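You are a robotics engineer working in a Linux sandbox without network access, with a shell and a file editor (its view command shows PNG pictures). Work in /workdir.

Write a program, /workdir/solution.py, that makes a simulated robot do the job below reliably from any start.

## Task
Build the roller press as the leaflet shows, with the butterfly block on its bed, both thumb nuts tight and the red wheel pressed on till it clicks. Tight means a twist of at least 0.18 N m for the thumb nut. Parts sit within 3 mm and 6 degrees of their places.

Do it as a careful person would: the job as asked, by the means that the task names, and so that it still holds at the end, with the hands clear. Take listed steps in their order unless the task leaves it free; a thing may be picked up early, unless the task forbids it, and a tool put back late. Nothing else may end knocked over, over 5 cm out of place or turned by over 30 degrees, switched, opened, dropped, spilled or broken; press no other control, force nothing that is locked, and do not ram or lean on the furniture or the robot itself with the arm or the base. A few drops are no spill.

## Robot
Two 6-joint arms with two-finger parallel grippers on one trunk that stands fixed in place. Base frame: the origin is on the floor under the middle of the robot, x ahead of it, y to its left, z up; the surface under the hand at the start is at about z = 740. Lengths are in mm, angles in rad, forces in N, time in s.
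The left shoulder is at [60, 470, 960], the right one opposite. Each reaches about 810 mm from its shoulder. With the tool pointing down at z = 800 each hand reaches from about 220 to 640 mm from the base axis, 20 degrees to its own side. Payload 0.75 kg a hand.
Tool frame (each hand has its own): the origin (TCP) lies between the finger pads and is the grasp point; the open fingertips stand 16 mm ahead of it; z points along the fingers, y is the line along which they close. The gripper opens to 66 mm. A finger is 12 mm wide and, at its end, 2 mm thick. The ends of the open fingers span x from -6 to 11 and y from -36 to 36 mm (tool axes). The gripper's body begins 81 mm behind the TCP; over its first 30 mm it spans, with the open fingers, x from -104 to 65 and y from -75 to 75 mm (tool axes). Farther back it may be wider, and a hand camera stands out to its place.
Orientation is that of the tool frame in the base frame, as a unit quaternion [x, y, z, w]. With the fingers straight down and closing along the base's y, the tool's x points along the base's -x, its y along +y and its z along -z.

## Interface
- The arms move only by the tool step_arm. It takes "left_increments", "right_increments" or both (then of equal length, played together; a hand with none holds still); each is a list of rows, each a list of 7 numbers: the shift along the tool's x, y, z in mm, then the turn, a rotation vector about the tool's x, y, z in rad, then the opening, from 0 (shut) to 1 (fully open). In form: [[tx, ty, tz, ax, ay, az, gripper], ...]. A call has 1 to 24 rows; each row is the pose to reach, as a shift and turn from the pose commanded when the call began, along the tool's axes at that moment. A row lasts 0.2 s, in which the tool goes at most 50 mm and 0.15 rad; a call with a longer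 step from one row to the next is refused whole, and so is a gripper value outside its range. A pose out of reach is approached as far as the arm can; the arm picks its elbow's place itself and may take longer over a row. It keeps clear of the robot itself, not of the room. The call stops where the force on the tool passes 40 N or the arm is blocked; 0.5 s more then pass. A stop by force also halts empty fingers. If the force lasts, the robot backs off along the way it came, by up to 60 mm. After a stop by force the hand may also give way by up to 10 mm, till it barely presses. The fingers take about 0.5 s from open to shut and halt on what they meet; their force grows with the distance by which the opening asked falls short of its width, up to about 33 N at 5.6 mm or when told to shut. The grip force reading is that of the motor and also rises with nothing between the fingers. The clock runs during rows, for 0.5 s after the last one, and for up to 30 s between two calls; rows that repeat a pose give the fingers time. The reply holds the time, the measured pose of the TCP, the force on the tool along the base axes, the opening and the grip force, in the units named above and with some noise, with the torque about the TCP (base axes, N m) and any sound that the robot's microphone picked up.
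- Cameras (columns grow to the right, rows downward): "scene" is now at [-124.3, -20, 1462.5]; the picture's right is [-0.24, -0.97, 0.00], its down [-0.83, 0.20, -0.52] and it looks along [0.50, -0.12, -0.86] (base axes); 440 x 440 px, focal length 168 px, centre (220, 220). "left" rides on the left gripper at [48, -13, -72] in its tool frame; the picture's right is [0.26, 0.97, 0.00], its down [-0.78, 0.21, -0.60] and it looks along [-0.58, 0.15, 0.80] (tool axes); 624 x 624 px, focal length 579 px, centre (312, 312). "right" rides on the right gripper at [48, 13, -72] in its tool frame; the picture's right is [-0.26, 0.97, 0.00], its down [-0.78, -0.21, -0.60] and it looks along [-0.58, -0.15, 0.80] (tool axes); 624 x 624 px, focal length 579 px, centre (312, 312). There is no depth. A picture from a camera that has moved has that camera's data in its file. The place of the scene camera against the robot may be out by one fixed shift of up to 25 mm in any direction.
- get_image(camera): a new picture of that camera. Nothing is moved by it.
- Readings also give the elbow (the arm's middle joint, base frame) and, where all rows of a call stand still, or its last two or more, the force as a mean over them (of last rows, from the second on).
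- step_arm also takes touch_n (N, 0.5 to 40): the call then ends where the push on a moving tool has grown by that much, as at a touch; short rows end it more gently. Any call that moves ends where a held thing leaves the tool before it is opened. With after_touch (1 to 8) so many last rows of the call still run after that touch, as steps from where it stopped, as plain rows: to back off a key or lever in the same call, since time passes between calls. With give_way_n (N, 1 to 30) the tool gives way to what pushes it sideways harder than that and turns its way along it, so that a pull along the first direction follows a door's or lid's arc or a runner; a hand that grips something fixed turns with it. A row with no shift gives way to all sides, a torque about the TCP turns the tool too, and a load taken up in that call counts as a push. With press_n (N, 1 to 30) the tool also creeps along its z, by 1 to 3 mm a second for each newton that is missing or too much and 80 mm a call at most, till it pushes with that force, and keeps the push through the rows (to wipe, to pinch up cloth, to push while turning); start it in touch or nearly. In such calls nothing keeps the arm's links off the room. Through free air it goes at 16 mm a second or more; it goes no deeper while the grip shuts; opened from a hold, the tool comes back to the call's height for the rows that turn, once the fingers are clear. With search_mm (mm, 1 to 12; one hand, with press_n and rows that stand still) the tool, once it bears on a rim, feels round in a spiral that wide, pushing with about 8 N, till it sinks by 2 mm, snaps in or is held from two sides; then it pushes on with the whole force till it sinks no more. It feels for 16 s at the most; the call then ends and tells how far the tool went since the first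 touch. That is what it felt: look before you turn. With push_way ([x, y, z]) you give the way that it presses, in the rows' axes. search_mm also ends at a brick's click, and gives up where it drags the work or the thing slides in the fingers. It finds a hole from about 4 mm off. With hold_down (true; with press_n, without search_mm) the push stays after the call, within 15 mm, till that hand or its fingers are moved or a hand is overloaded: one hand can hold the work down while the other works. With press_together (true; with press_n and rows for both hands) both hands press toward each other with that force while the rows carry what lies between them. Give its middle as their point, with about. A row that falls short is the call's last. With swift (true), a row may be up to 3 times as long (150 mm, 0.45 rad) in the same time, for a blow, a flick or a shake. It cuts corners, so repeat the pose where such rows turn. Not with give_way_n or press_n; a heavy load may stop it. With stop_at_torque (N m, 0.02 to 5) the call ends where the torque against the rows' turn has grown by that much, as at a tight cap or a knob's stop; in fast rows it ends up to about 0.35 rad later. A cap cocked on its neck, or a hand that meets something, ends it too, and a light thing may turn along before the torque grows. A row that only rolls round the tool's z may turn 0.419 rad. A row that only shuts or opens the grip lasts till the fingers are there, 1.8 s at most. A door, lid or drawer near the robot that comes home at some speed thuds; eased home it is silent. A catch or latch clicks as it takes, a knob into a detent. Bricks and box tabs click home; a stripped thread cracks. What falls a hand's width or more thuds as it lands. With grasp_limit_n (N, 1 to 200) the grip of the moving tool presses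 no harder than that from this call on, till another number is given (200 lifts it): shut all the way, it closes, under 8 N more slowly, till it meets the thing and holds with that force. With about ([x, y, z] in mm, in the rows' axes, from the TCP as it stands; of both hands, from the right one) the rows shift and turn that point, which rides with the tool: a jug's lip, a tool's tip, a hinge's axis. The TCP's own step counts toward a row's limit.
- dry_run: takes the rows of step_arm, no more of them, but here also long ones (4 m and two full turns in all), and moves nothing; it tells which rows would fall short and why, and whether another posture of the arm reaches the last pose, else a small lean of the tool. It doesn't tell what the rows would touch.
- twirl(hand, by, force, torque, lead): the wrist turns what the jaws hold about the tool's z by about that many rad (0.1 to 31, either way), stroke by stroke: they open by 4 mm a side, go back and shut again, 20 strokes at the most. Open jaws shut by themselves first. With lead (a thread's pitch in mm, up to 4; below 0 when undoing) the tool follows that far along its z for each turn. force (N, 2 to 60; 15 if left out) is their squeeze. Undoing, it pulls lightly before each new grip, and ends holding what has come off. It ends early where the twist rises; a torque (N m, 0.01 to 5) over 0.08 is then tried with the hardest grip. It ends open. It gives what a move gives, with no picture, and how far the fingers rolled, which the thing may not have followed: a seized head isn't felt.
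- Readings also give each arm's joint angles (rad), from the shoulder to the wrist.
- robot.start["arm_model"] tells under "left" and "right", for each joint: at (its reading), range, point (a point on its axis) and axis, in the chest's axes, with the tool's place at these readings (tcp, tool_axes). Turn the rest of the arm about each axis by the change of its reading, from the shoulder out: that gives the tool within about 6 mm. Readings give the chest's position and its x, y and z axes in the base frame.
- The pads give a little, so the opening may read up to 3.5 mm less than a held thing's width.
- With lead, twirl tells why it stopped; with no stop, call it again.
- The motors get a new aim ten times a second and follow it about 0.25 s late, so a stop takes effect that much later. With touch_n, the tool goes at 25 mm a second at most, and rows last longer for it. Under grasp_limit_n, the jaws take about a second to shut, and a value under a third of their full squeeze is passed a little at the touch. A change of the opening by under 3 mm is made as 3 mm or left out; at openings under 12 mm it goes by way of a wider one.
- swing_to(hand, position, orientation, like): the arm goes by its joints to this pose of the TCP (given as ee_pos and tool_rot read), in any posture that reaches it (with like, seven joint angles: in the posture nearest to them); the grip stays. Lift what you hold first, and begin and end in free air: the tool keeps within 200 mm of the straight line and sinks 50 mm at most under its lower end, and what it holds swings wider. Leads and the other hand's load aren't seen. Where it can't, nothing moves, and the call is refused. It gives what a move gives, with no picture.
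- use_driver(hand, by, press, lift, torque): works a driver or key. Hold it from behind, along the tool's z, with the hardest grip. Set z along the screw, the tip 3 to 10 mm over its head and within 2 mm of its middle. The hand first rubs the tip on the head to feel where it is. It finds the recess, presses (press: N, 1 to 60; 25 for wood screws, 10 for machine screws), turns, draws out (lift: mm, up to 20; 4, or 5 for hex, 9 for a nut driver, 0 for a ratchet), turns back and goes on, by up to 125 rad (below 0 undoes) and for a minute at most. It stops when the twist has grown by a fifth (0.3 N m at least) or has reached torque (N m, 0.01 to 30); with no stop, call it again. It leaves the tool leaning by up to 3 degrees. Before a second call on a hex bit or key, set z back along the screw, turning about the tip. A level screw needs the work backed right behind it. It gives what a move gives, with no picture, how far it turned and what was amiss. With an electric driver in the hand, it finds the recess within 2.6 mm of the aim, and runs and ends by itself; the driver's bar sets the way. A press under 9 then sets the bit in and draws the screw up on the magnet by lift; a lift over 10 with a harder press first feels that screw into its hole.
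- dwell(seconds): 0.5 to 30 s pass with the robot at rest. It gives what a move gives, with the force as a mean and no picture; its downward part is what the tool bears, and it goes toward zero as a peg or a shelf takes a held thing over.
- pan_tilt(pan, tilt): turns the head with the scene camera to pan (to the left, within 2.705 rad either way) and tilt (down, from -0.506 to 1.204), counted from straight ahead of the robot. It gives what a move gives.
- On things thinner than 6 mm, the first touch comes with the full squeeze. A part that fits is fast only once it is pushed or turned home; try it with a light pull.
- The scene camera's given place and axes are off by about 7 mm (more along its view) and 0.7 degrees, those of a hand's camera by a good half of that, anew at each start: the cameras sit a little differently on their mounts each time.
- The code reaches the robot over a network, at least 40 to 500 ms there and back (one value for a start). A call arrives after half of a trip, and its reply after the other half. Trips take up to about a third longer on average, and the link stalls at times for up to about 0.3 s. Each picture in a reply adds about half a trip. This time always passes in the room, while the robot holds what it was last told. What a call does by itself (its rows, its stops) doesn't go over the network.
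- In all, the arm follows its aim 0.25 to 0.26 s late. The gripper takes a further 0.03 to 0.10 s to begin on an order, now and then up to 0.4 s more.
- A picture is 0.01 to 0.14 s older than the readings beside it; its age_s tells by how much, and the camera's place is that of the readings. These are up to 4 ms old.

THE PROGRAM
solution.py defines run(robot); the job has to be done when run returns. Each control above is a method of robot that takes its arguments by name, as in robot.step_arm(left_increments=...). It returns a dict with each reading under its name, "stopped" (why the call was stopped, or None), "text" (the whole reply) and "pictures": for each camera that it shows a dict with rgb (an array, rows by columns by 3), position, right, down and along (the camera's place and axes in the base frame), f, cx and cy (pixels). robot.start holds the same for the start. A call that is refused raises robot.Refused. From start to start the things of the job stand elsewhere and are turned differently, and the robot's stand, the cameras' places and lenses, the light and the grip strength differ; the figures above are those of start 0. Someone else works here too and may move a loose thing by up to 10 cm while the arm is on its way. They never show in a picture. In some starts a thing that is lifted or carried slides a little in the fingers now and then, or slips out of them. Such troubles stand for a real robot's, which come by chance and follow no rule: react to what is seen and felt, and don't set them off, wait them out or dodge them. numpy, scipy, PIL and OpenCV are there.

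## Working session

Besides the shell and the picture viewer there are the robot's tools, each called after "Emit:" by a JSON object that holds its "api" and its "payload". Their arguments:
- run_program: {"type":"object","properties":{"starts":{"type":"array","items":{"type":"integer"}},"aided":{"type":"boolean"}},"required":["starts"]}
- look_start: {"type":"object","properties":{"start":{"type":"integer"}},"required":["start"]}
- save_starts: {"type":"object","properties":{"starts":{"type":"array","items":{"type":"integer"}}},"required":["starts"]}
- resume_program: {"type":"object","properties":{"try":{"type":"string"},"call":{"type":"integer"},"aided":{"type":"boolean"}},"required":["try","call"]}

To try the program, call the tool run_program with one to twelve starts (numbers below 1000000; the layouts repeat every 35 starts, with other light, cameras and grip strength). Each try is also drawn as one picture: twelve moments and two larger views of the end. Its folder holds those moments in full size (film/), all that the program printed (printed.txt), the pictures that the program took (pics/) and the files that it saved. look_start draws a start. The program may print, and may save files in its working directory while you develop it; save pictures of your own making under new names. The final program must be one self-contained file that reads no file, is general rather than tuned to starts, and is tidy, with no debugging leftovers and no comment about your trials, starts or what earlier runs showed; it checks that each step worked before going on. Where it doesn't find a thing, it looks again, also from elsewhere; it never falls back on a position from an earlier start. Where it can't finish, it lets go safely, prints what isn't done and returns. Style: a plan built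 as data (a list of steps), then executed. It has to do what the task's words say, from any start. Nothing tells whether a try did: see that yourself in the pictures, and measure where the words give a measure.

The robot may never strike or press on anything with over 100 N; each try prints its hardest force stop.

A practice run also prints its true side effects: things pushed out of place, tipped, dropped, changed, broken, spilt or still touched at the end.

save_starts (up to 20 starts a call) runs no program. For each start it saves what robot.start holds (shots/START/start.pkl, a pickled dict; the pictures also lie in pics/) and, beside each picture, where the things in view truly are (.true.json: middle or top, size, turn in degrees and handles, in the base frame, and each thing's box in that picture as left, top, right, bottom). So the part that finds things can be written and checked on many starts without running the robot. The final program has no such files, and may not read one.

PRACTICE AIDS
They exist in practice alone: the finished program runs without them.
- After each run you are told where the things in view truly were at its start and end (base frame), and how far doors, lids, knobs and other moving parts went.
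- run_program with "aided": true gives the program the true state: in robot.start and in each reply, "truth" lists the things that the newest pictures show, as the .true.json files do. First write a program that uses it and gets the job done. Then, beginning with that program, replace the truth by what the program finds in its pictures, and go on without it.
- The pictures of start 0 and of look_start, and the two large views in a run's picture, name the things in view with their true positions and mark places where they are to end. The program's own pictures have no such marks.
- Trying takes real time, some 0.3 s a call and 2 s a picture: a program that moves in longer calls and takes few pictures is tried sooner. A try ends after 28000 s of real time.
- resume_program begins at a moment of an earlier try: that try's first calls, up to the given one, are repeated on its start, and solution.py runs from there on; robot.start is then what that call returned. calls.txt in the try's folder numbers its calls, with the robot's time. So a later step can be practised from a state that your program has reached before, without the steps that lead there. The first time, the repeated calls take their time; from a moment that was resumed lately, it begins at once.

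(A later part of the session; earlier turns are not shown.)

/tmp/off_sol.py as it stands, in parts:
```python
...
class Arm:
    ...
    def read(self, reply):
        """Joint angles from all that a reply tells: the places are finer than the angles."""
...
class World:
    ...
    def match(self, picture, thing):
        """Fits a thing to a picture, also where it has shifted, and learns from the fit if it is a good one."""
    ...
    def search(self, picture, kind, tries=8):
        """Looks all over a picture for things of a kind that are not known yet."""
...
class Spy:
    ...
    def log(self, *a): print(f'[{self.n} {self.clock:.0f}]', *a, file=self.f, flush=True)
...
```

View /tmp/a.png

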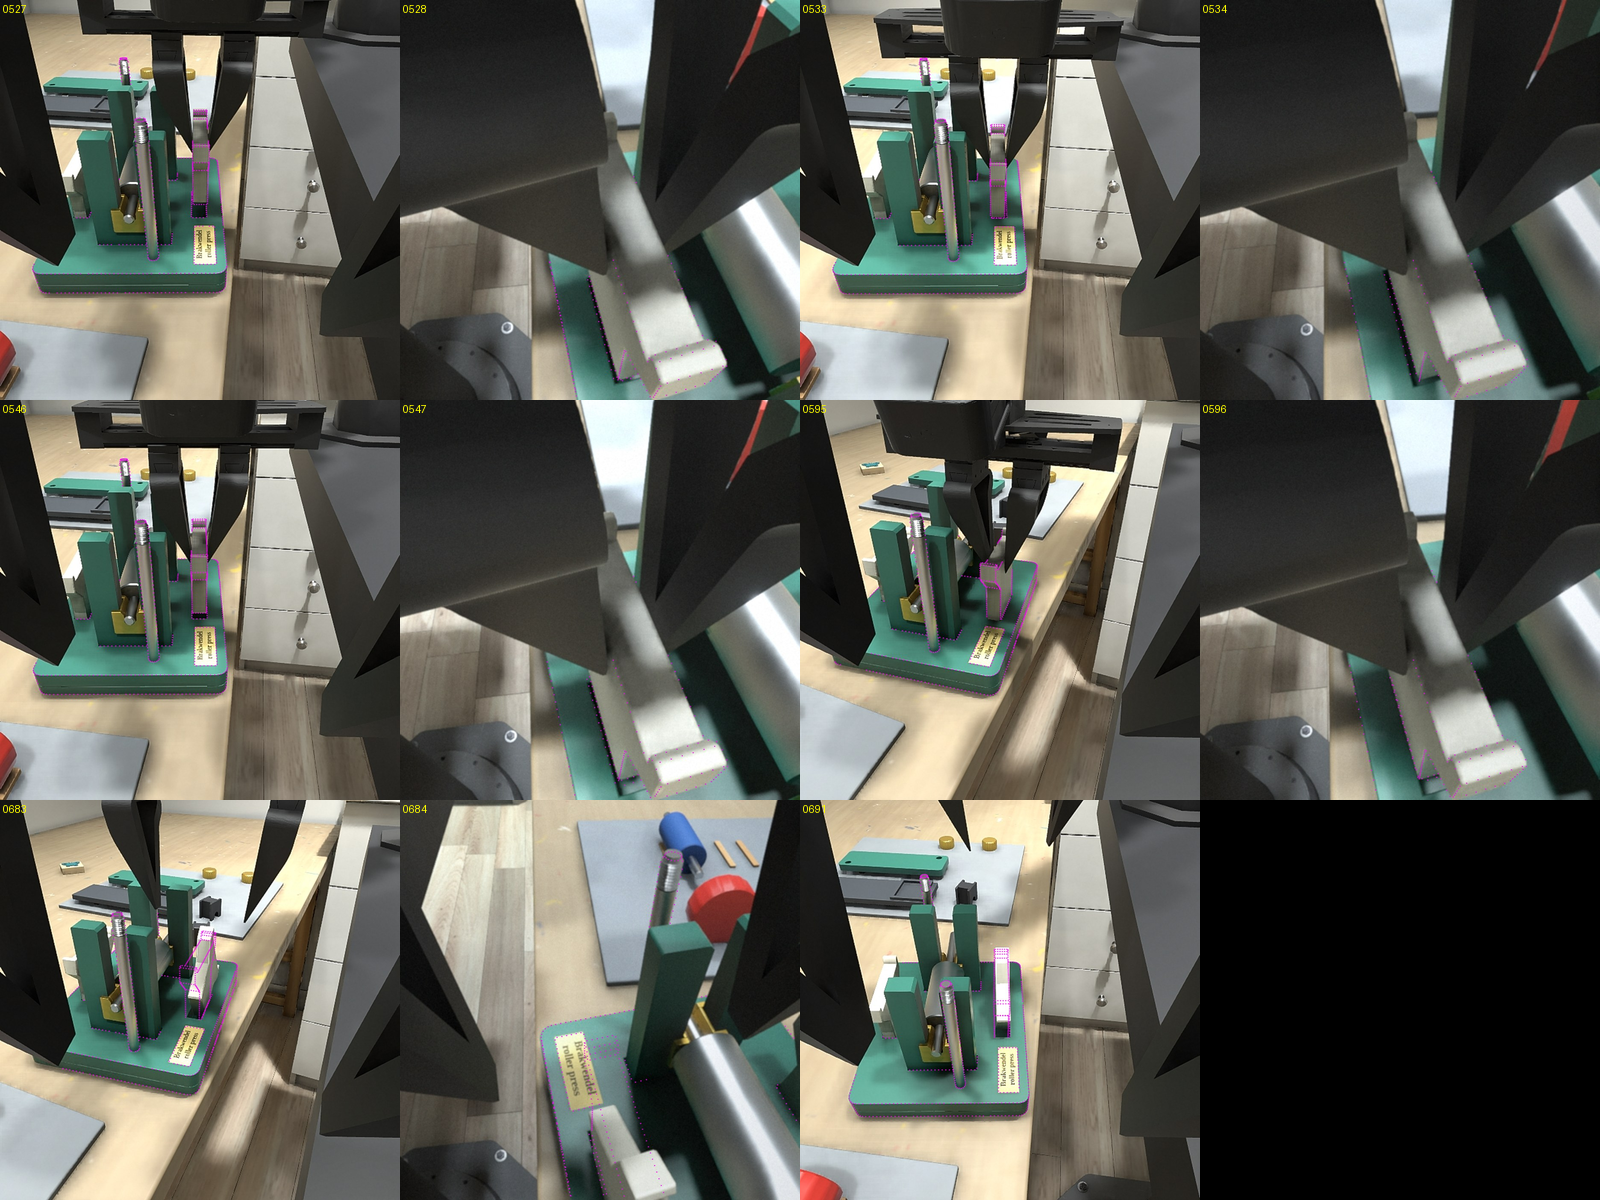

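```bash
cd /workdir/dev; python3 - <<'E'
from PIL import Image
import numpy as np
W=Image.new('RGB',(1600,1600))
for i,(c,box) in enumerate(((547,(224,224,624,624)),(546,(180,120,440,380)),(586,(200,120,460,380)),(587,(224,224,624,624)))):
    m=Image.open(f'/workdir/runs/031_start75/o{c:04d}.jpg'); 
    s=m.width/624; m=m.crop([int(v*s) for v in box]).resize((800,800),Image.LANCZOS)
    m=Image.fromarray((255*(np.array(m)/255)**0.7).astype(np.uint8))
    W.paste(m,(i%2*800,i//2*800))
W.save('/tmp/a.png')
E
cat sight.py
```

```text
from parts import *
from belief import *


def ramp(x, none, full):
    return np.clip((x - none) / (full - none), 0, 1)


def glare(v):
    return np.maximum(ramp(v, 1.3, 1.5), ramp(v, 1.03, 1.15) * ramp(v / v.max(), 0.8, 0.9))


PAINTS = {
    "green": lambda r, b, v: ramp(r, -0.08, -0.25) * ramp(b, 0.25, 0.1),
    "teal": lambda r, b, v: ramp(r, -0.15, -0.4) * ramp(b, -0.3, -0.15) * ramp(b, 0.45, 0.3),
    "gold": lambda r, b, v: np.maximum(ramp(b, -0.35, -0.6) * ramp(r, 0.8, 0.55), 0.85 * glare(v)),
    "blue": lambda r, b, v: ramp(b, 0.1, 0.25) * ramp(r, -0.05, -0.2),
    "red": lambda r, b, v: ramp(r, 0.35, 0.6),
    "warm": lambda r, b, v: ramp(r - b, 0, 0.15) * ramp(r, -0.2, -0.1),
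    "white": lambda r, b, v: ramp(v, 0.25, 0.55) * ramp(abs(r - b - 0.2), 0.6, 0.3) * ramp(r, -0.2, -0.1),
    "paper": lambda r, b, v: ramp(v, 0.6, 1.1) * ramp(abs(r - b - 0.1), 0.35, 0.15),
    "steel": lambda r, b, v: ramp(np.hypot(r, b), 0.5, 0.25),
    "grey": lambda r, b, v: ramp(r - b, 0.24, 0.12) * ramp(v, 0.3, 0.55) * ramp(r, -0.3, -0.15),
    "dark": lambda r, b, v: (0.45 + 0.55 * ramp(v, 0.95, 0.65)) * ramp(v, 1.2, 1) * ramp(np.hypot(r, b), 0.45, 0.25),
    "black": lambda r, b, v: (0.3 * ramp(v, 0.7, 0.45) + 0.7 * ramp(v, 0.95, 0.78)) * ramp(np.hypot(r, b), 0.5, 0.3),
}


class Picture:
    """One picture, and the fitting of shapes to its edges. Poses here are in the camera's frame."""

    def __init__(self, data, eye, covers):
        self.rgb, self.eye, self.q, self.covers = data["rgb"], eye, eye.q, covers
        self.f, self.centre = data["f"], np.array([data["cx"], data["cy"]]) - 0.5
        self.size = np.array(self.rgb.shape[1::-1])
        self.tones = cv2.GaussianBlur(16 * np.sqrt(self.rgb.astype(np.float32) + 8), (0, 0), 0.7)
        self._maps = {}

    def pose(self):
        return self.eye.camera(self.q)

    def pixels(self, points):
        return points[..., :2] / np.maximum(points[..., 2:], 1) * self.f + self.centre

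    def paint(self, name):
        """How well each pixel matches a paint."""
        if name not in self._maps:
            red, green, blue = cv2.GaussianBlur(self.rgb.astype(np.float32) + 6, (0, 0), 1).transpose(2, 0, 1)
            self._maps[name] = PAINTS[name](np.log(red / green), np.log(blue / green), green / np.percentile(green, 70))
        return self._maps[name]

    def slopes(self):
        """How clearly an edge runs across each of eight directions at each pixel."""
        if "slopes" not in self._maps:
            gx, gy = cv2.Sobel(self.tones, -1, 1, 0) / 8, cv2.Sobel(self.tones, -1, 0, 1) / 8
            xx, xy, yy = (cv2.GaussianBlur((a * b).sum(2), (0, 0), 0.8) for a, b in ((gx, gx), (gx, gy), (gy, gy)))
            total = np.sqrt(xx + yy)
            sharp = np.maximum(total - 0.7 * cv2.GaussianBlur(total, (0, 0), 3) - 0.4, 0)
            clear = sharp / (sharp + 2)
            self._maps["slopes"] = [clear * ((xx * c * c + 2 * xy * c * s + yy * s * s) / (xx + yy + 1e-3)) ** 4
                                    for c, s in circle(1, n=16)[:8].astype(np.float32)]
        return self._maps["slopes"]

    def shows(self, points, blockers):
        """Which points lie within the picture with nothing in front of them."""
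        u = self.pixels(points)
        clear = (points[:, 2] > 15) & (u > 3).all(1) & (u < self.size - 4).all(1)
        for solid, T, grow in blockers:
            middle = apply(T, solid.middle)
            along = np.clip(points @ middle / (points * points).sum(1), 0, 1)
            k = np.flatnonzero(clear & (np.linalg.norm(along[:, None] * points - middle, axis=1) < solid.radius + grow))
            if len(k):
                back = inv(T)
                clear[k] = ~solid.hides(back[:3, 3], apply(back, points[k]), grow)
        return clear

    def edge_lines(self, shape, T, blockers, most=400):
        """For the edge points in view: pixel, normal, weight, and how the pose moves them along the normal."""
        k, outline = shape.edges_from(inv(T)[:3, 3])
        total = len(k)
        keep = np.flatnonzero(self.shows(apply(T, shape.points[k]), blockers))
        share = len(keep) / max(total, 1)
        keep = keep[np.unique(np.linspace(0, len(keep) - 1, min(most, len(keep))).astype(int))]
        k, P = k[keep], apply(T, shape.points[k[keep]])
        u = self.pixels(P)
        t = unit(self.pixels(P + 0.05 * shape.along[k] @ T[:3, :3].T) - u + 1e-12)
        n = np.c_[-t[:, 1], t[:, 0]]
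        g = self.f / P[:, 2:] * np.c_[n, -(n * P[:, :2]).sum(1) / P[:, 2]] @ T[:3, :3]
        J = np.c_[g, np.cross(shape.points[k], g)]
        if shape.spin is not None:
            J[:, 3 + shape.spin] = 0
        return u, n, np.where(outline[keep], 1, 0.5), J, share

    def peaks(self, u, n, reach):
        """The sharpest edges that cross each normal within reach: their offsets and how clear they are."""
        s = np.arange(-reach - 3, reach + 3.1, 0.5)
        lines = u[:, None] + s[:, None] * n[:, None]
        across = []
        for side in (-2, -1, 0, 1, 2):
            at = (lines + side * (n[:, None, ::-1] * (1, -1))).astype(np.float32)
            across.append(cv2.remap(self.tones, at[..., 0], at[..., 1], cv2.INTER_LINEAR, borderMode=cv2.BORDER_REPLICATE))
        change = np.array(across)[:, :, 4:] - np.array(across)[:, :, :-4]
        slope = np.linalg.norm(change.mean(0), axis=2) / 2
        steady = 2 * slope / (np.linalg.norm(change, axis=3).mean(0) + 0.3)
        before, here, after = slope[:, 3:-5], slope[:, 4:-4], slope[:, 5:-3]
        sharp = np.maximum(here - 0.7 * np.minimum(slope[:, :-8], slope[:, 8:]), 0) * steady[:, 4:-4] ** 2
        clear = np.where((here >= before) & (here > after), sharp ** 2 / (sharp ** 2 + 6), 0)
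        offset = s[6:-6] + 0.25 * (before - after) / np.minimum(before - 2 * here + after, -1e-6)
        best = np.argsort(-clear, axis=1)[:, :int(2 + reach / 3)]
        clear = np.take_along_axis(clear, best, 1)
        return np.where(clear > 0, np.take_along_axis(offset, best, 1), 0), clear

    def fit(self, shape, start, cov, blockers, guess=None, known=False):
        """The pose near start, within the doubt cov, at which the shape's edges lie best on the picture's.

        The paint counts for little if it is known what the thing is."""
        stiff, root = inv(cov), np.linalg.cholesky(cov)
        rng = np.random.default_rng(0)
        T = start if guess is None else guess
        for wide in (1, 0.25, 0, 0):
            u, n, weight, J, share = self.edge_lines(shape, T, blockers, 150 if wide else 400)
            if len(u) < 15:
                return None
            home = untwist(inv(T) @ start)
            blur = wide * np.percentile(np.linalg.norm(J @ root, axis=1), 80)
            if wide and blur < 0.6:
                continue
            offset, clear = self.peaks(u, n, min(int(2.5 * blur + 2.5), 60))
            worth = weight[:, None] * clear * min(1, 60 / weight.sum())
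            tries = np.zeros((1, 6))
            if wide:
                tries = np.vstack([tries, wide * rng.normal(size=(500, 6)) * rng.uniform(0.3, 1.4, (500, 1)) @ root.T])
            for sigma, keep in zip(np.geomspace(max(blur / 2.5, 0.9), 0.7, 6), (40, 40, 20, 20, 10, 10)):
                miss = offset - (tries @ J.T)[..., None]
                near = worth * np.exp(-0.5 * np.minimum((miss / sigma) ** 2, 50))
                score = near.max(2).sum(1) - 0.25 * ((tries - home) @ stiff * (tries - home)).sum(1)
                top = np.argsort(-score)[:keep]
                nearest = near[top].argmax(2)[..., None]
                w = np.take_along_axis(near[top], nearest, 2)[..., 0] / (0.7 * sigma) ** 2
                miss = np.take_along_axis(miss[top], nearest, 2)[..., 0]
                information = J.T * w[:, None] @ J
                pull = (w * miss) @ J
                step = np.linalg.solve(information + stiff, (pull + (home - tries[top]) @ stiff)[..., None])[..., 0]
                tries = tries[top] + step
            T = T @ twist(tries[0])
        moved = untwist(inv(start) @ T)
        hit = (clear * np.exp(-0.5 * (offset - J @ tries[0][:, None]) ** 2 / 0.9 ** 2)).max(1)
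        overall, across = hit @ weight / weight.sum(), weight * (circle(1, n=12)[:6] @ n.T) ** 4
        edges = np.sqrt(overall * ((across @ hit + 4 * overall) / (across.sum(1) + 4)).min())
        return Fit(T, information[0], pull[0] + information[0] @ (moved - step[0]), edges,
                   max(self.paint_match(shape, T, blockers), 0.7 * known), share, moved @ stiff @ moved)

    def paint_match(self, shape, T, blockers):
        k = shape.spots_from(inv(T)[:3, 3])
        k = k[self.shows(apply(T, shape.spots[k]), blockers)]
        x, y = self.pixels(apply(T, shape.spots[k])).round().astype(int).T
        shares = [(self.paint(name)[y, x][shape.paint[k] == name]) for name in set(shape.paint[k])]
        weights = [np.sqrt(len(share)) for share in shares]
        return np.average([share.mean() for share in shares], weights=weights) if shares else 0.5

    def stray_edges(self, shape, T):
        """How much edge there is within a shape's outline that is none of its own."""
        inside, off = np.zeros_like(self.rgb[..., 0]), np.ones_like(self.rgb[..., 0])
        for piece in shape.pieces:
            cv2.fillConvexPoly(inside, cv2.convexHull(self.pixels(apply(T, piece)).round().astype(np.int32)), 1)
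        k, scale = shape.edges_from(inv(T)[:3, 3])[0], self.f / apply(T, shape.middle)[2]
        ends = shape.points[k, None] + shape.along[k, None] * [[-0.8], [0.8]]
        cv2.polylines(off, self.pixels(apply(T, ends)).round().astype(np.int32), False, 0)
        stray = (cv2.erode(inside, np.ones((7, 7))) > 0) & (cv2.distanceTransform(off, cv2.DIST_L2, 3) > 1.5 + scale / 2)
        return (np.max(self.slopes(), axis=0)[stray & ~self.covered()] ** 2).sum() / scale

    def scan(self, shape, poses, odds, count=5):
        """Slides the shape over the picture near each pose; gives the best few with their scores."""
        radius = shape.radius * self.f / apply(poses[0], shape.middle)[2]
        cell = max(1, round(2 ** (round(2 * np.log2(radius / 18)) / 2)))
        reach, names = int(0.8 * radius / cell) + 2, sorted(set(shape.paint) - {""})
        maps = self._coarse(cell, names)
        edges, spots = (np.array(k) for k in zip(*(shape.glance(eye) for eye in inv(poses)[:, :3, 3])))
        turned = lambda points: points @ poses[:, :3, :3].transpose(0, 2, 1) + poses[:, None, :3, 3]
        u = self.pixels(turned(shape.points[edges]))
        t = self.pixels(turned(shape.points[edges] + 0.1 * shape.along[edges])) - u
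        layer = np.round(np.arctan2(t[..., 0], -t[..., 1]) / (np.pi / 8)).astype(int) % 8
        windows = np.lib.stride_tricks.sliding_window_view(maps, (2 * reach + 1,) * 2, axis=(1, 2))

        def mean(layers, at):
            x, y = np.moveaxis(np.clip(((at + 0.5) // cell).astype(int) + 48 - reach, 0, windows.shape[1] - 1), -1, 0)
            return sum(windows[layers[:, i], y[:, i], x[:, i]] for i in range(layers.shape[1])) / layers.shape[1]

        paint = mean(8 + np.searchsorted(names, shape.paint[spots]), self.pixels(turned(shape.spots[spots])))
        scores = (mean(layer, u) * paint ** 2).reshape(len(poses), -1) * np.c_[odds]
        found = []
        for i in np.argsort(-scores.max(1))[:40]:
            y, x = np.divmod(scores[i].argmax(), 2 * reach + 1)
            depth = apply(poses[i], shape.middle)[2]
            T = shifted(poses[i], np.array([x - reach, y - reach, 0]) * cell * depth / self.f)
            if len(found) < count and all(shape_gap(shape, T, other) > 0.22 for _, other in found):
                found.append((scores[i].max(), T))
        return found

    def covered(self):
        """Where the robot fills the picture."""
        if "covered" not in self._maps:
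            mask = np.zeros(self.rgb.shape[:2], np.uint8)
            for solid, T, _ in self.covers:
                for piece in solid.pieces:
                    points = apply(T, piece)
                    if (points[:, 2] > 5).all():
                        cv2.fillConvexPoly(mask, cv2.convexHull(self.pixels(points).astype(np.int32)), 1)
            self._maps["covered"] = cv2.dilate(mask, np.ones((9, 9))) > 0
        return self._maps["covered"]

    def _coarse(self, cell, names):
        layers = []
        for name in [*range(8), *names]:
            if (name, cell) not in self._maps:
                painted = isinstance(name, str)
                fine = self.paint(name) if painted else cv2.dilate(self.slopes()[name], np.ones((cell | 1, cell | 1)))
                unseen = 0.6 if painted else 0.15
                fine = np.where(self.covered(), np.float32(unseen), fine)
                small = cv2.resize(fine, None, fx=1 / cell, fy=1 / cell, interpolation=cv2.INTER_AREA)
                self._maps[name, cell] = np.pad(cv2.GaussianBlur(small, (0, 0), 0.8), 48, constant_values=unseen)
            layers.append(self._maps[name, cell])
        return np.array(layers)

    def blobs(self, name, radius, wanted):
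        """The middles of patches of a paint, of about this radius in pixels."""
        paint = cv2.resize(self.paint(name) * ~self.covered(), None, fx=0.25, fy=0.25, interpolation=cv2.INTER_AREA)
        busy = cv2.resize(np.max(self.slopes(), axis=0), paint.shape[::-1], interpolation=cv2.INTER_AREA)
        full = cv2.GaussianBlur(paint, (0, 0), radius / 10)
        heat = full * cv2.GaussianBlur(busy * cv2.dilate(paint, np.ones((3, 3))), (0, 0), radius / 7) * (full > 0.2)
        while heat.max() > 0.004:
            y, x = np.unravel_index(heat.argmax(), heat.shape)
            cv2.circle(heat, (int(x), int(y)), int(radius / 4) + 1, 0, -1)
            ray = np.r_[(np.array([x, y]) * 4 + 1.5 - self.centre) / self.f, 1]
            if wanted(ray):
                yield ray


def shape_gap(shape, A, B):
    """How unlike two poses of a shape are, in radii."""
    step = untwist(inv(A) @ B)
    turn = np.linalg.norm(step[3:])
    if shape.spin is not None:
        turn = np.linalg.norm(A[:3, shape.spin] - B[:3, shape.spin])
    return turn + np.linalg.norm(apply(A, shape.middle) - apply(B, shape.middle)) / shape.radius


class Fit:
    """A pose fitted to a picture: how sure it is, and how well edges and paint bear it out."""

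    def __init__(self, T, information, pull, edges, paint, share, surprise):
        self.T, self.information, self.pull = T, information, pull
        self.edges, self.paint, self.share, self.surprise = edges, paint, share, surprise
        self.quality = edges * min(1, paint / 0.8)
        self.good = self.quality > 0.45 and surprise < 40
        self.verdict = self.quality - 0.4 if surprise < 40 else -0.3
```

View /tmp/a.png

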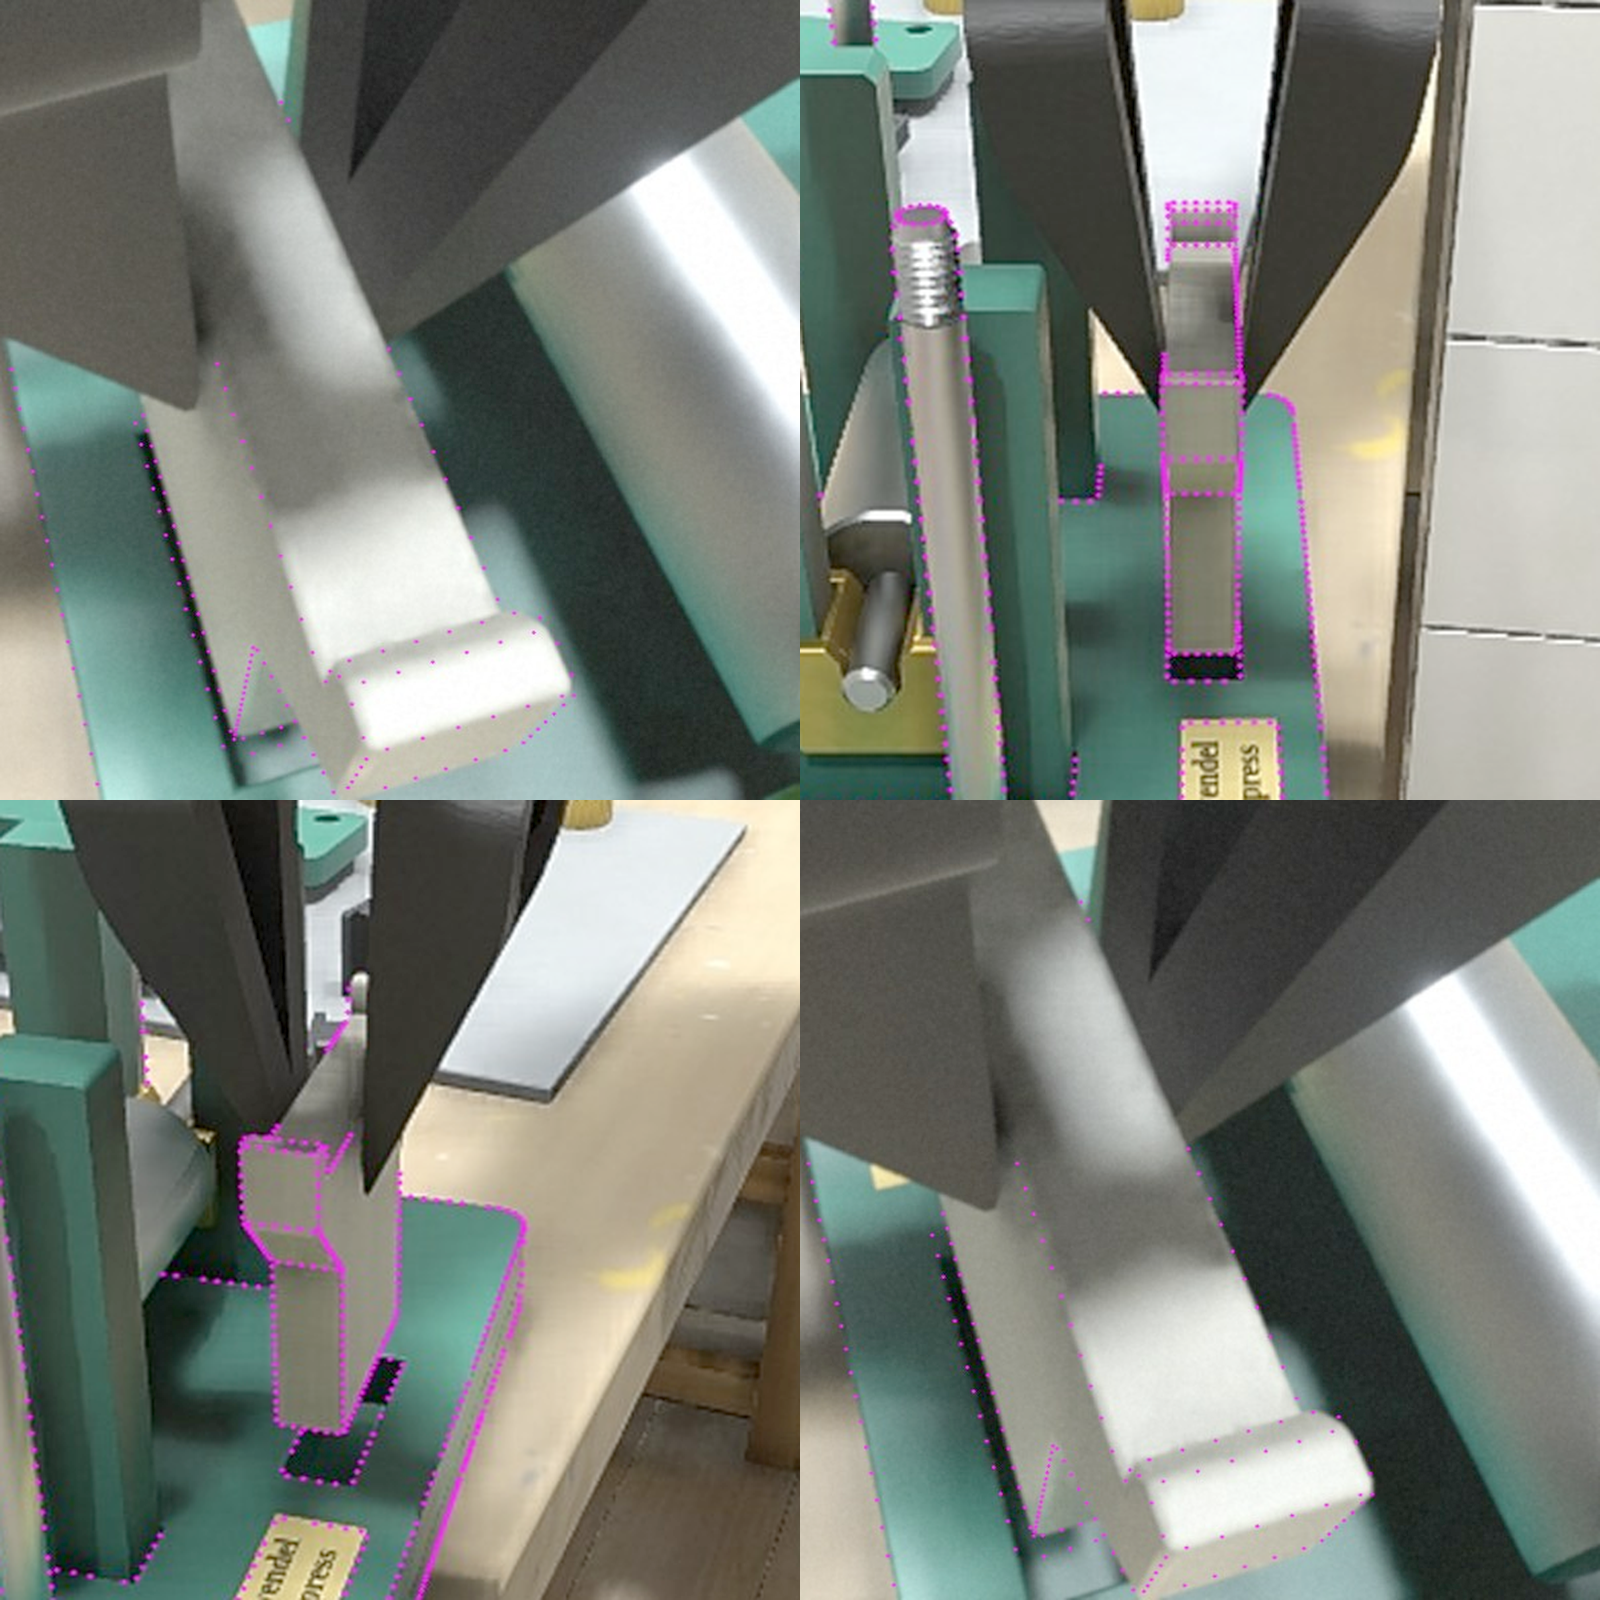

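```bash
cd /workdir/dev; cat > /tmp/t.py <<'E'
import re,glob,collections
for s in (71,73,75,76,77,79,82,83,85,86,88):
    L=open(f'/workdir/runs/031_start{s}/log.txt').read().split('\n')
    cur=None; out=collections.OrderedDict(); t0={}
    for l in L:
        m=re.match(r'\[(\d+) (\d+)\] STEP (\d+) (.*)',l)
        if m: cur=int(m[3]); out.setdefault(cur,[0,0,0]); 
        if cur is None: continue
        if 'not in' in l: out[cur][0]+=1
        if re.search(r'bring (-|[0-9]\.)',l) and 'bring -' in l: out[cur][1]+=1
        if 'TROUBLE' in l: out[cur][2]+=1
    print(s,' '.join(f"{k}:{v[0]}/{v[1]}{'!'*v[2]}" for k,v in out.items()), L[-2][:60])
E
python3 - < /tmp/t.py; cat x_spy.py | head -70; cat reach.py | sed -n '/^def views/,/^def route/p'
```

```text
71 0:0/1 1:0/1 2:0/1 3:0/1 4:0/1 5:1/1 6:0/1 7:0/1 8:0/1 9:0/1 10:0/0 11:0/0 12:0/1 13:0/0! 14:0/0! 15:1/0!!!! [1350 2117] CHECKPOINT bed cpu 209
73 0:0/1 1:0/1 2:0/1 3:1/1 4:0/1 5:0/1 6:2/1 7:0/2 8:0/1 9:0/1 10:0/0 11:0/0 12:0/1 13:0/0 14:0/0 15:1/0 [1122 1652] CHECKPOINT bed cpu 181
75 0:0/1 1:0/1 2:0/1 3:0/1 4:0/1 5:8/1 6:6/16!!!!! [809 1232] release [] F -1.2 -0.7 -1.5 w 0.0
76 0:0/1 1:0/1 2:0/1 3:0/1 4:0/1 5:0/1 6:0/8! 7:0/1 8:0/1 9:0/1 10:0/0 11:0/0 12:0/1 13:0/0 14:0/0 15:0/0 [1245 2297] CHECKPOINT bed cpu 219
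77 0:0/1! 1:0/1 2:0/1 3:0/1 4:0/1 5:4/1 6:0/1 7:0/2 8:0/1 9:0/1 10:0/0 11:0/0 12:0/1 13:0/0 14:0/0 15:0/0 [1237 2279] CHECKPOINT bed cpu 226
79 0:0/1 1:0/1 2:0/1 3:0/1 4:0/1 5:0/1 6:0/3 7:0/1! 8:0/1 9:0/1 10:0/0 11:0/0 12:0/1 13:0/0 14:0/0 15:0/0 [1125 1849] CHECKPOINT bed cpu 192
82 0:0/1! 1:0/1 2:0/1! 3:0/0!!!!! [569 1036] GIVE UP
83 0:1/1 1:0/1 2:0/1 3:0/1! 4:0/1 5:3/1 6:4/1 7:0/1 8:0/1 9:0/1 10:0/0 11:1/0 12:0/1 13:0/0 14:0/0 15:1/0 [1174 1797] CHECKPOINT bed cpu 212
85 0:0/1 1:0/1 2:0/3 3:0/1 4:0/1 5:2/1 6:0/1 7:0/1 8:0/1 9:0/2 10:0/0 11:0/0 12:0/1 13:0/0 14:0/0 15:2/0 [1162 1970] CHECKPOINT bed cpu 190
86 0:0/1 1:0/1 2:0/1 3:0/1 4:0/1 5:2/1 6:3/1 7:0/1 8:0/1 9:0/2! 10:0/0 11:0/0! 12:0/1 13:0/0 14:0/0 15:1/0 [1228 1906] CHECKPOINT bed cpu 213
88 0:0/1 1:0/1 2:0/1 3:0/1 4:0/1 5:0/1 6:0/1 7:0/1 8:0/1 9:0/2 10:0/0 11:0/0 12:0/1! 13:0/0 14:0/0 15:2/0 [1140 1837] CHECKPOINT bed cpu 188
def f1(v): return ' '.join(f'{x:.1f}' for x in np.ravel(v))
def cur():
    return getattr(JOB, 'step', None)
def rel(t):
    st = cur()
    if st is not None and st.thing is t and np.linalg.norm((JOB.target(st) - t.pose())[:3, 3]) < 110: return 'off ' + f1(six(inv(JOB.target(st)) @ t.pose()))
    return f1(six(t.pose()))
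def _watch(self, eye, *things):
    picture = self.look(eye); fits = []
    for t in things:
        fits.append(self.world.match(picture, t))
    overlay(self.world, picture, f'o{SPY.n:04d}', list(things))
    say('  see', eye.name[0], ' | '.join(f'{t.kind.name[:5]} ' + (f'e{f.edges*100:.0f} p{f.paint*100:.0f} s{f.share*100:.0f} u{f.surprise:.0f}' if f else 'none') for t, f in zip(things, fits)), rel(things[-1]))
    if SPY.truth:
        with open('truth.txt', 'a') as f: print(SPY.n, [(t['name'], t['centre'], t.get('yaw'), t.get('tilt')) for t in SPY.truth], file=f)
    return fits
Hands.watch = _watch
spy_on(World, 'review', after=lambda w, r, p: overlay(w, p, f'o{SPY.n:04d}'))
def _exam(w, f, p, t):
    if sys._getframe(2).f_code.co_name != 'review':
        overlay(w, p, f'o{SPY.n:04d}', [t]); say('  exam', t.kind.name, f'e{f.edges*100:.0f} p{f.paint*100:.0f} s{f.share*100:.0f} u{f.surprise:.0f}' if f else 'none', rel(t))
spy_on(World, 'examine', after=_exam)
spy_on(World, 'forget', before=lambda w, t: say('FORGET', t.kind.name, f1(t.middle())))
spy_on(World, 'fit_slid', after=lambda w, r, p, t, f: r and say('  SLID', f'{f.quality:.2f}->{r.quality:.2f}'))
spy_on(World, 'fit_shoved', after=lambda w, r, p, t, f: r and t.credit > 1 and say('  SHOVED', t.kind.name, f'{f.quality:.2f}->{r.quality:.2f}'))
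def state(a): return f'{[rel(t) for t in JOB.held(a)]} F {f1(a.force)} w {a.width}'
spy_on(Hands, 'release', before=lambda s, a, *r: say('release', state(a)))
spy_on(Body, 'advance', after=lambda b, r, a, p, t, *x, **k: say('   adv', state(a) if JOB.held(a) else f1(t - apply(a.tool(), p))))
spy_on(Job, 'site_base', after=lambda s, r, p: (say('SITED', f1(six(s.base.pose()))), checkpoint('sited')))
spy_on(Job, 'drag_base', before=lambda s, a, b, k, T: say('DRAG', f1(six(s.base.pose())), 'to', f1(six(T[-1])), len(T)))
spy_on(Scout, 'survey', after=lambda s, r: say('SURVEY', [(k.name, len(s.loose(k, .4))) for k in (*PARTS, BOARD) if len(s.loose(k, .4)) != k.count]))
def _sent(b, r, aims, **k):
    with open('motors.txt', 'a') as f:
        for a in aims: print(SPY.n, int(a.name == 'left'), *a.q, *a.aim, *a.way, *b.reply[a.name + '_ft_force'], *b.reply[a.name + '_torque'], a.width, file=f)
spy_on(Body, 'send', after=_sent)
def _trouble(self, *a): say('TROUBLE', *a); Exception.__init__(self, *a)
Trouble.__init__ = _trouble
START = int((re.findall(r'start(\d+)', os.getcwd()) or [0])[-1])

def lean(T): return round(np.degrees(np.arccos(-T[2, 2])))
spy_on(Hands, 'clasp', before=lambda s, a, t, b, k: say('take', a.name, t.kind.name, 'lean', lean(b.tools[k]), 'w', b.options[k][0].width, f1(six(t.pose()))), after=lambda s, r, a, t, b, k: say('  took', a.width, f1(six(inv(a.tool()) @ t.pose() @ r))))
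spy_on(Job, 'bring', after=lambda s, r, st, out, *a, **k: say(f'   bring {out}', state(st.thing.carrier)))
spy_on(Job, 'attend', after=lambda s, r, st, out, *x: say('  attend eyes', len(s.eyes), 'q', f1(st.thing.carrier.q)))
spy_on(Job, 'enter', after=lambda s, r, st, a: say('  ENTERED' if r else '  not in', st.kind.name, f1(a)))
spy_on(World, 'retrieve', after=lambda w, r, p, b: say('RETRIEVE', r and round(r.edges, 2), f1(six(b.pose()))))
def tool_off(a): return f1(six(inv(JOB.target(cur())) @ a.tool() @ PAD))
spy_on(Body, 'orbit', after=lambda b, r, a, x, p, w: say(f'    roll {x:.2f} q {a.q[5]:.3f} tw {a.twist:.3f} w {a.width} F', f1(a.force), '|', tool_off(a)))
spy_on(Job, 'wind_on', after=lambda s, r, st, a, t, n: say(f'  stroke {np.mean(t[-2:]):.3f} of {n}'))
spy_on(Job, 'tamp', before=lambda s, st: say('TAMP'))
spy_on(Job, 'reclaim', after=lambda s, r, st: say('RECLAIM', st.thing in s.world.things))
spy_on(World, 'trace', after=lambda w, r, p, t, x: say('TRACE', rel(t)))
def _strive(b, r, aims):
    if len(aims) > 1 and cur() is not None and cur().kind is WHEEL: say('   push', *[f'{a.name[0]} F {f1(a.force @ JOB.base.pose()[:3, :3])} at {tool_off(a)} w {a.width}' for a in aims])
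spy_on(Body, 'strive', after=_strive)
def _fit(s, st): s.step = st; say('STEP', s.steps.index(st), st.kind.name)
spy_on(Job, 'fit', before=_fit, after=lambda s, r, st: (say('DONE', st.kind.name, rel(st.thing)), checkpoint(st.kind.name)))
spy_on(Job, 'behold', after=lambda s, r, st: say('BEHOLD', r, len(s.eyes), round(st.seen, 2)))
for name in ('screw', 'press_on'): spy_on(Job, name, before=lambda s, st: checkpoint('before ' + st.ending))
def views(arm, focus, bearings, slopes, distances):
    """The joints and the camera poses at which an arm's camera looks at the focus."""
    ahead = np.degrees(np.arctan2(*(focus - arm.shoulder[:3, 3])[1::-1]))
    turns = Rotation.from_euler("ZY", [(ahead + b, s) for b in bearings for s in slopes], degrees=True).as_matrix()
    cameras = np.array([pose(focus - d * R[:, 0], R[:, [1, 2, 0]]) for R in turns for d in distances])
    q = arm.joints(cameras @ inv(arm.lens.value))
    easy = strain(q) < 3
    return q[easy], cameras[easy]
```

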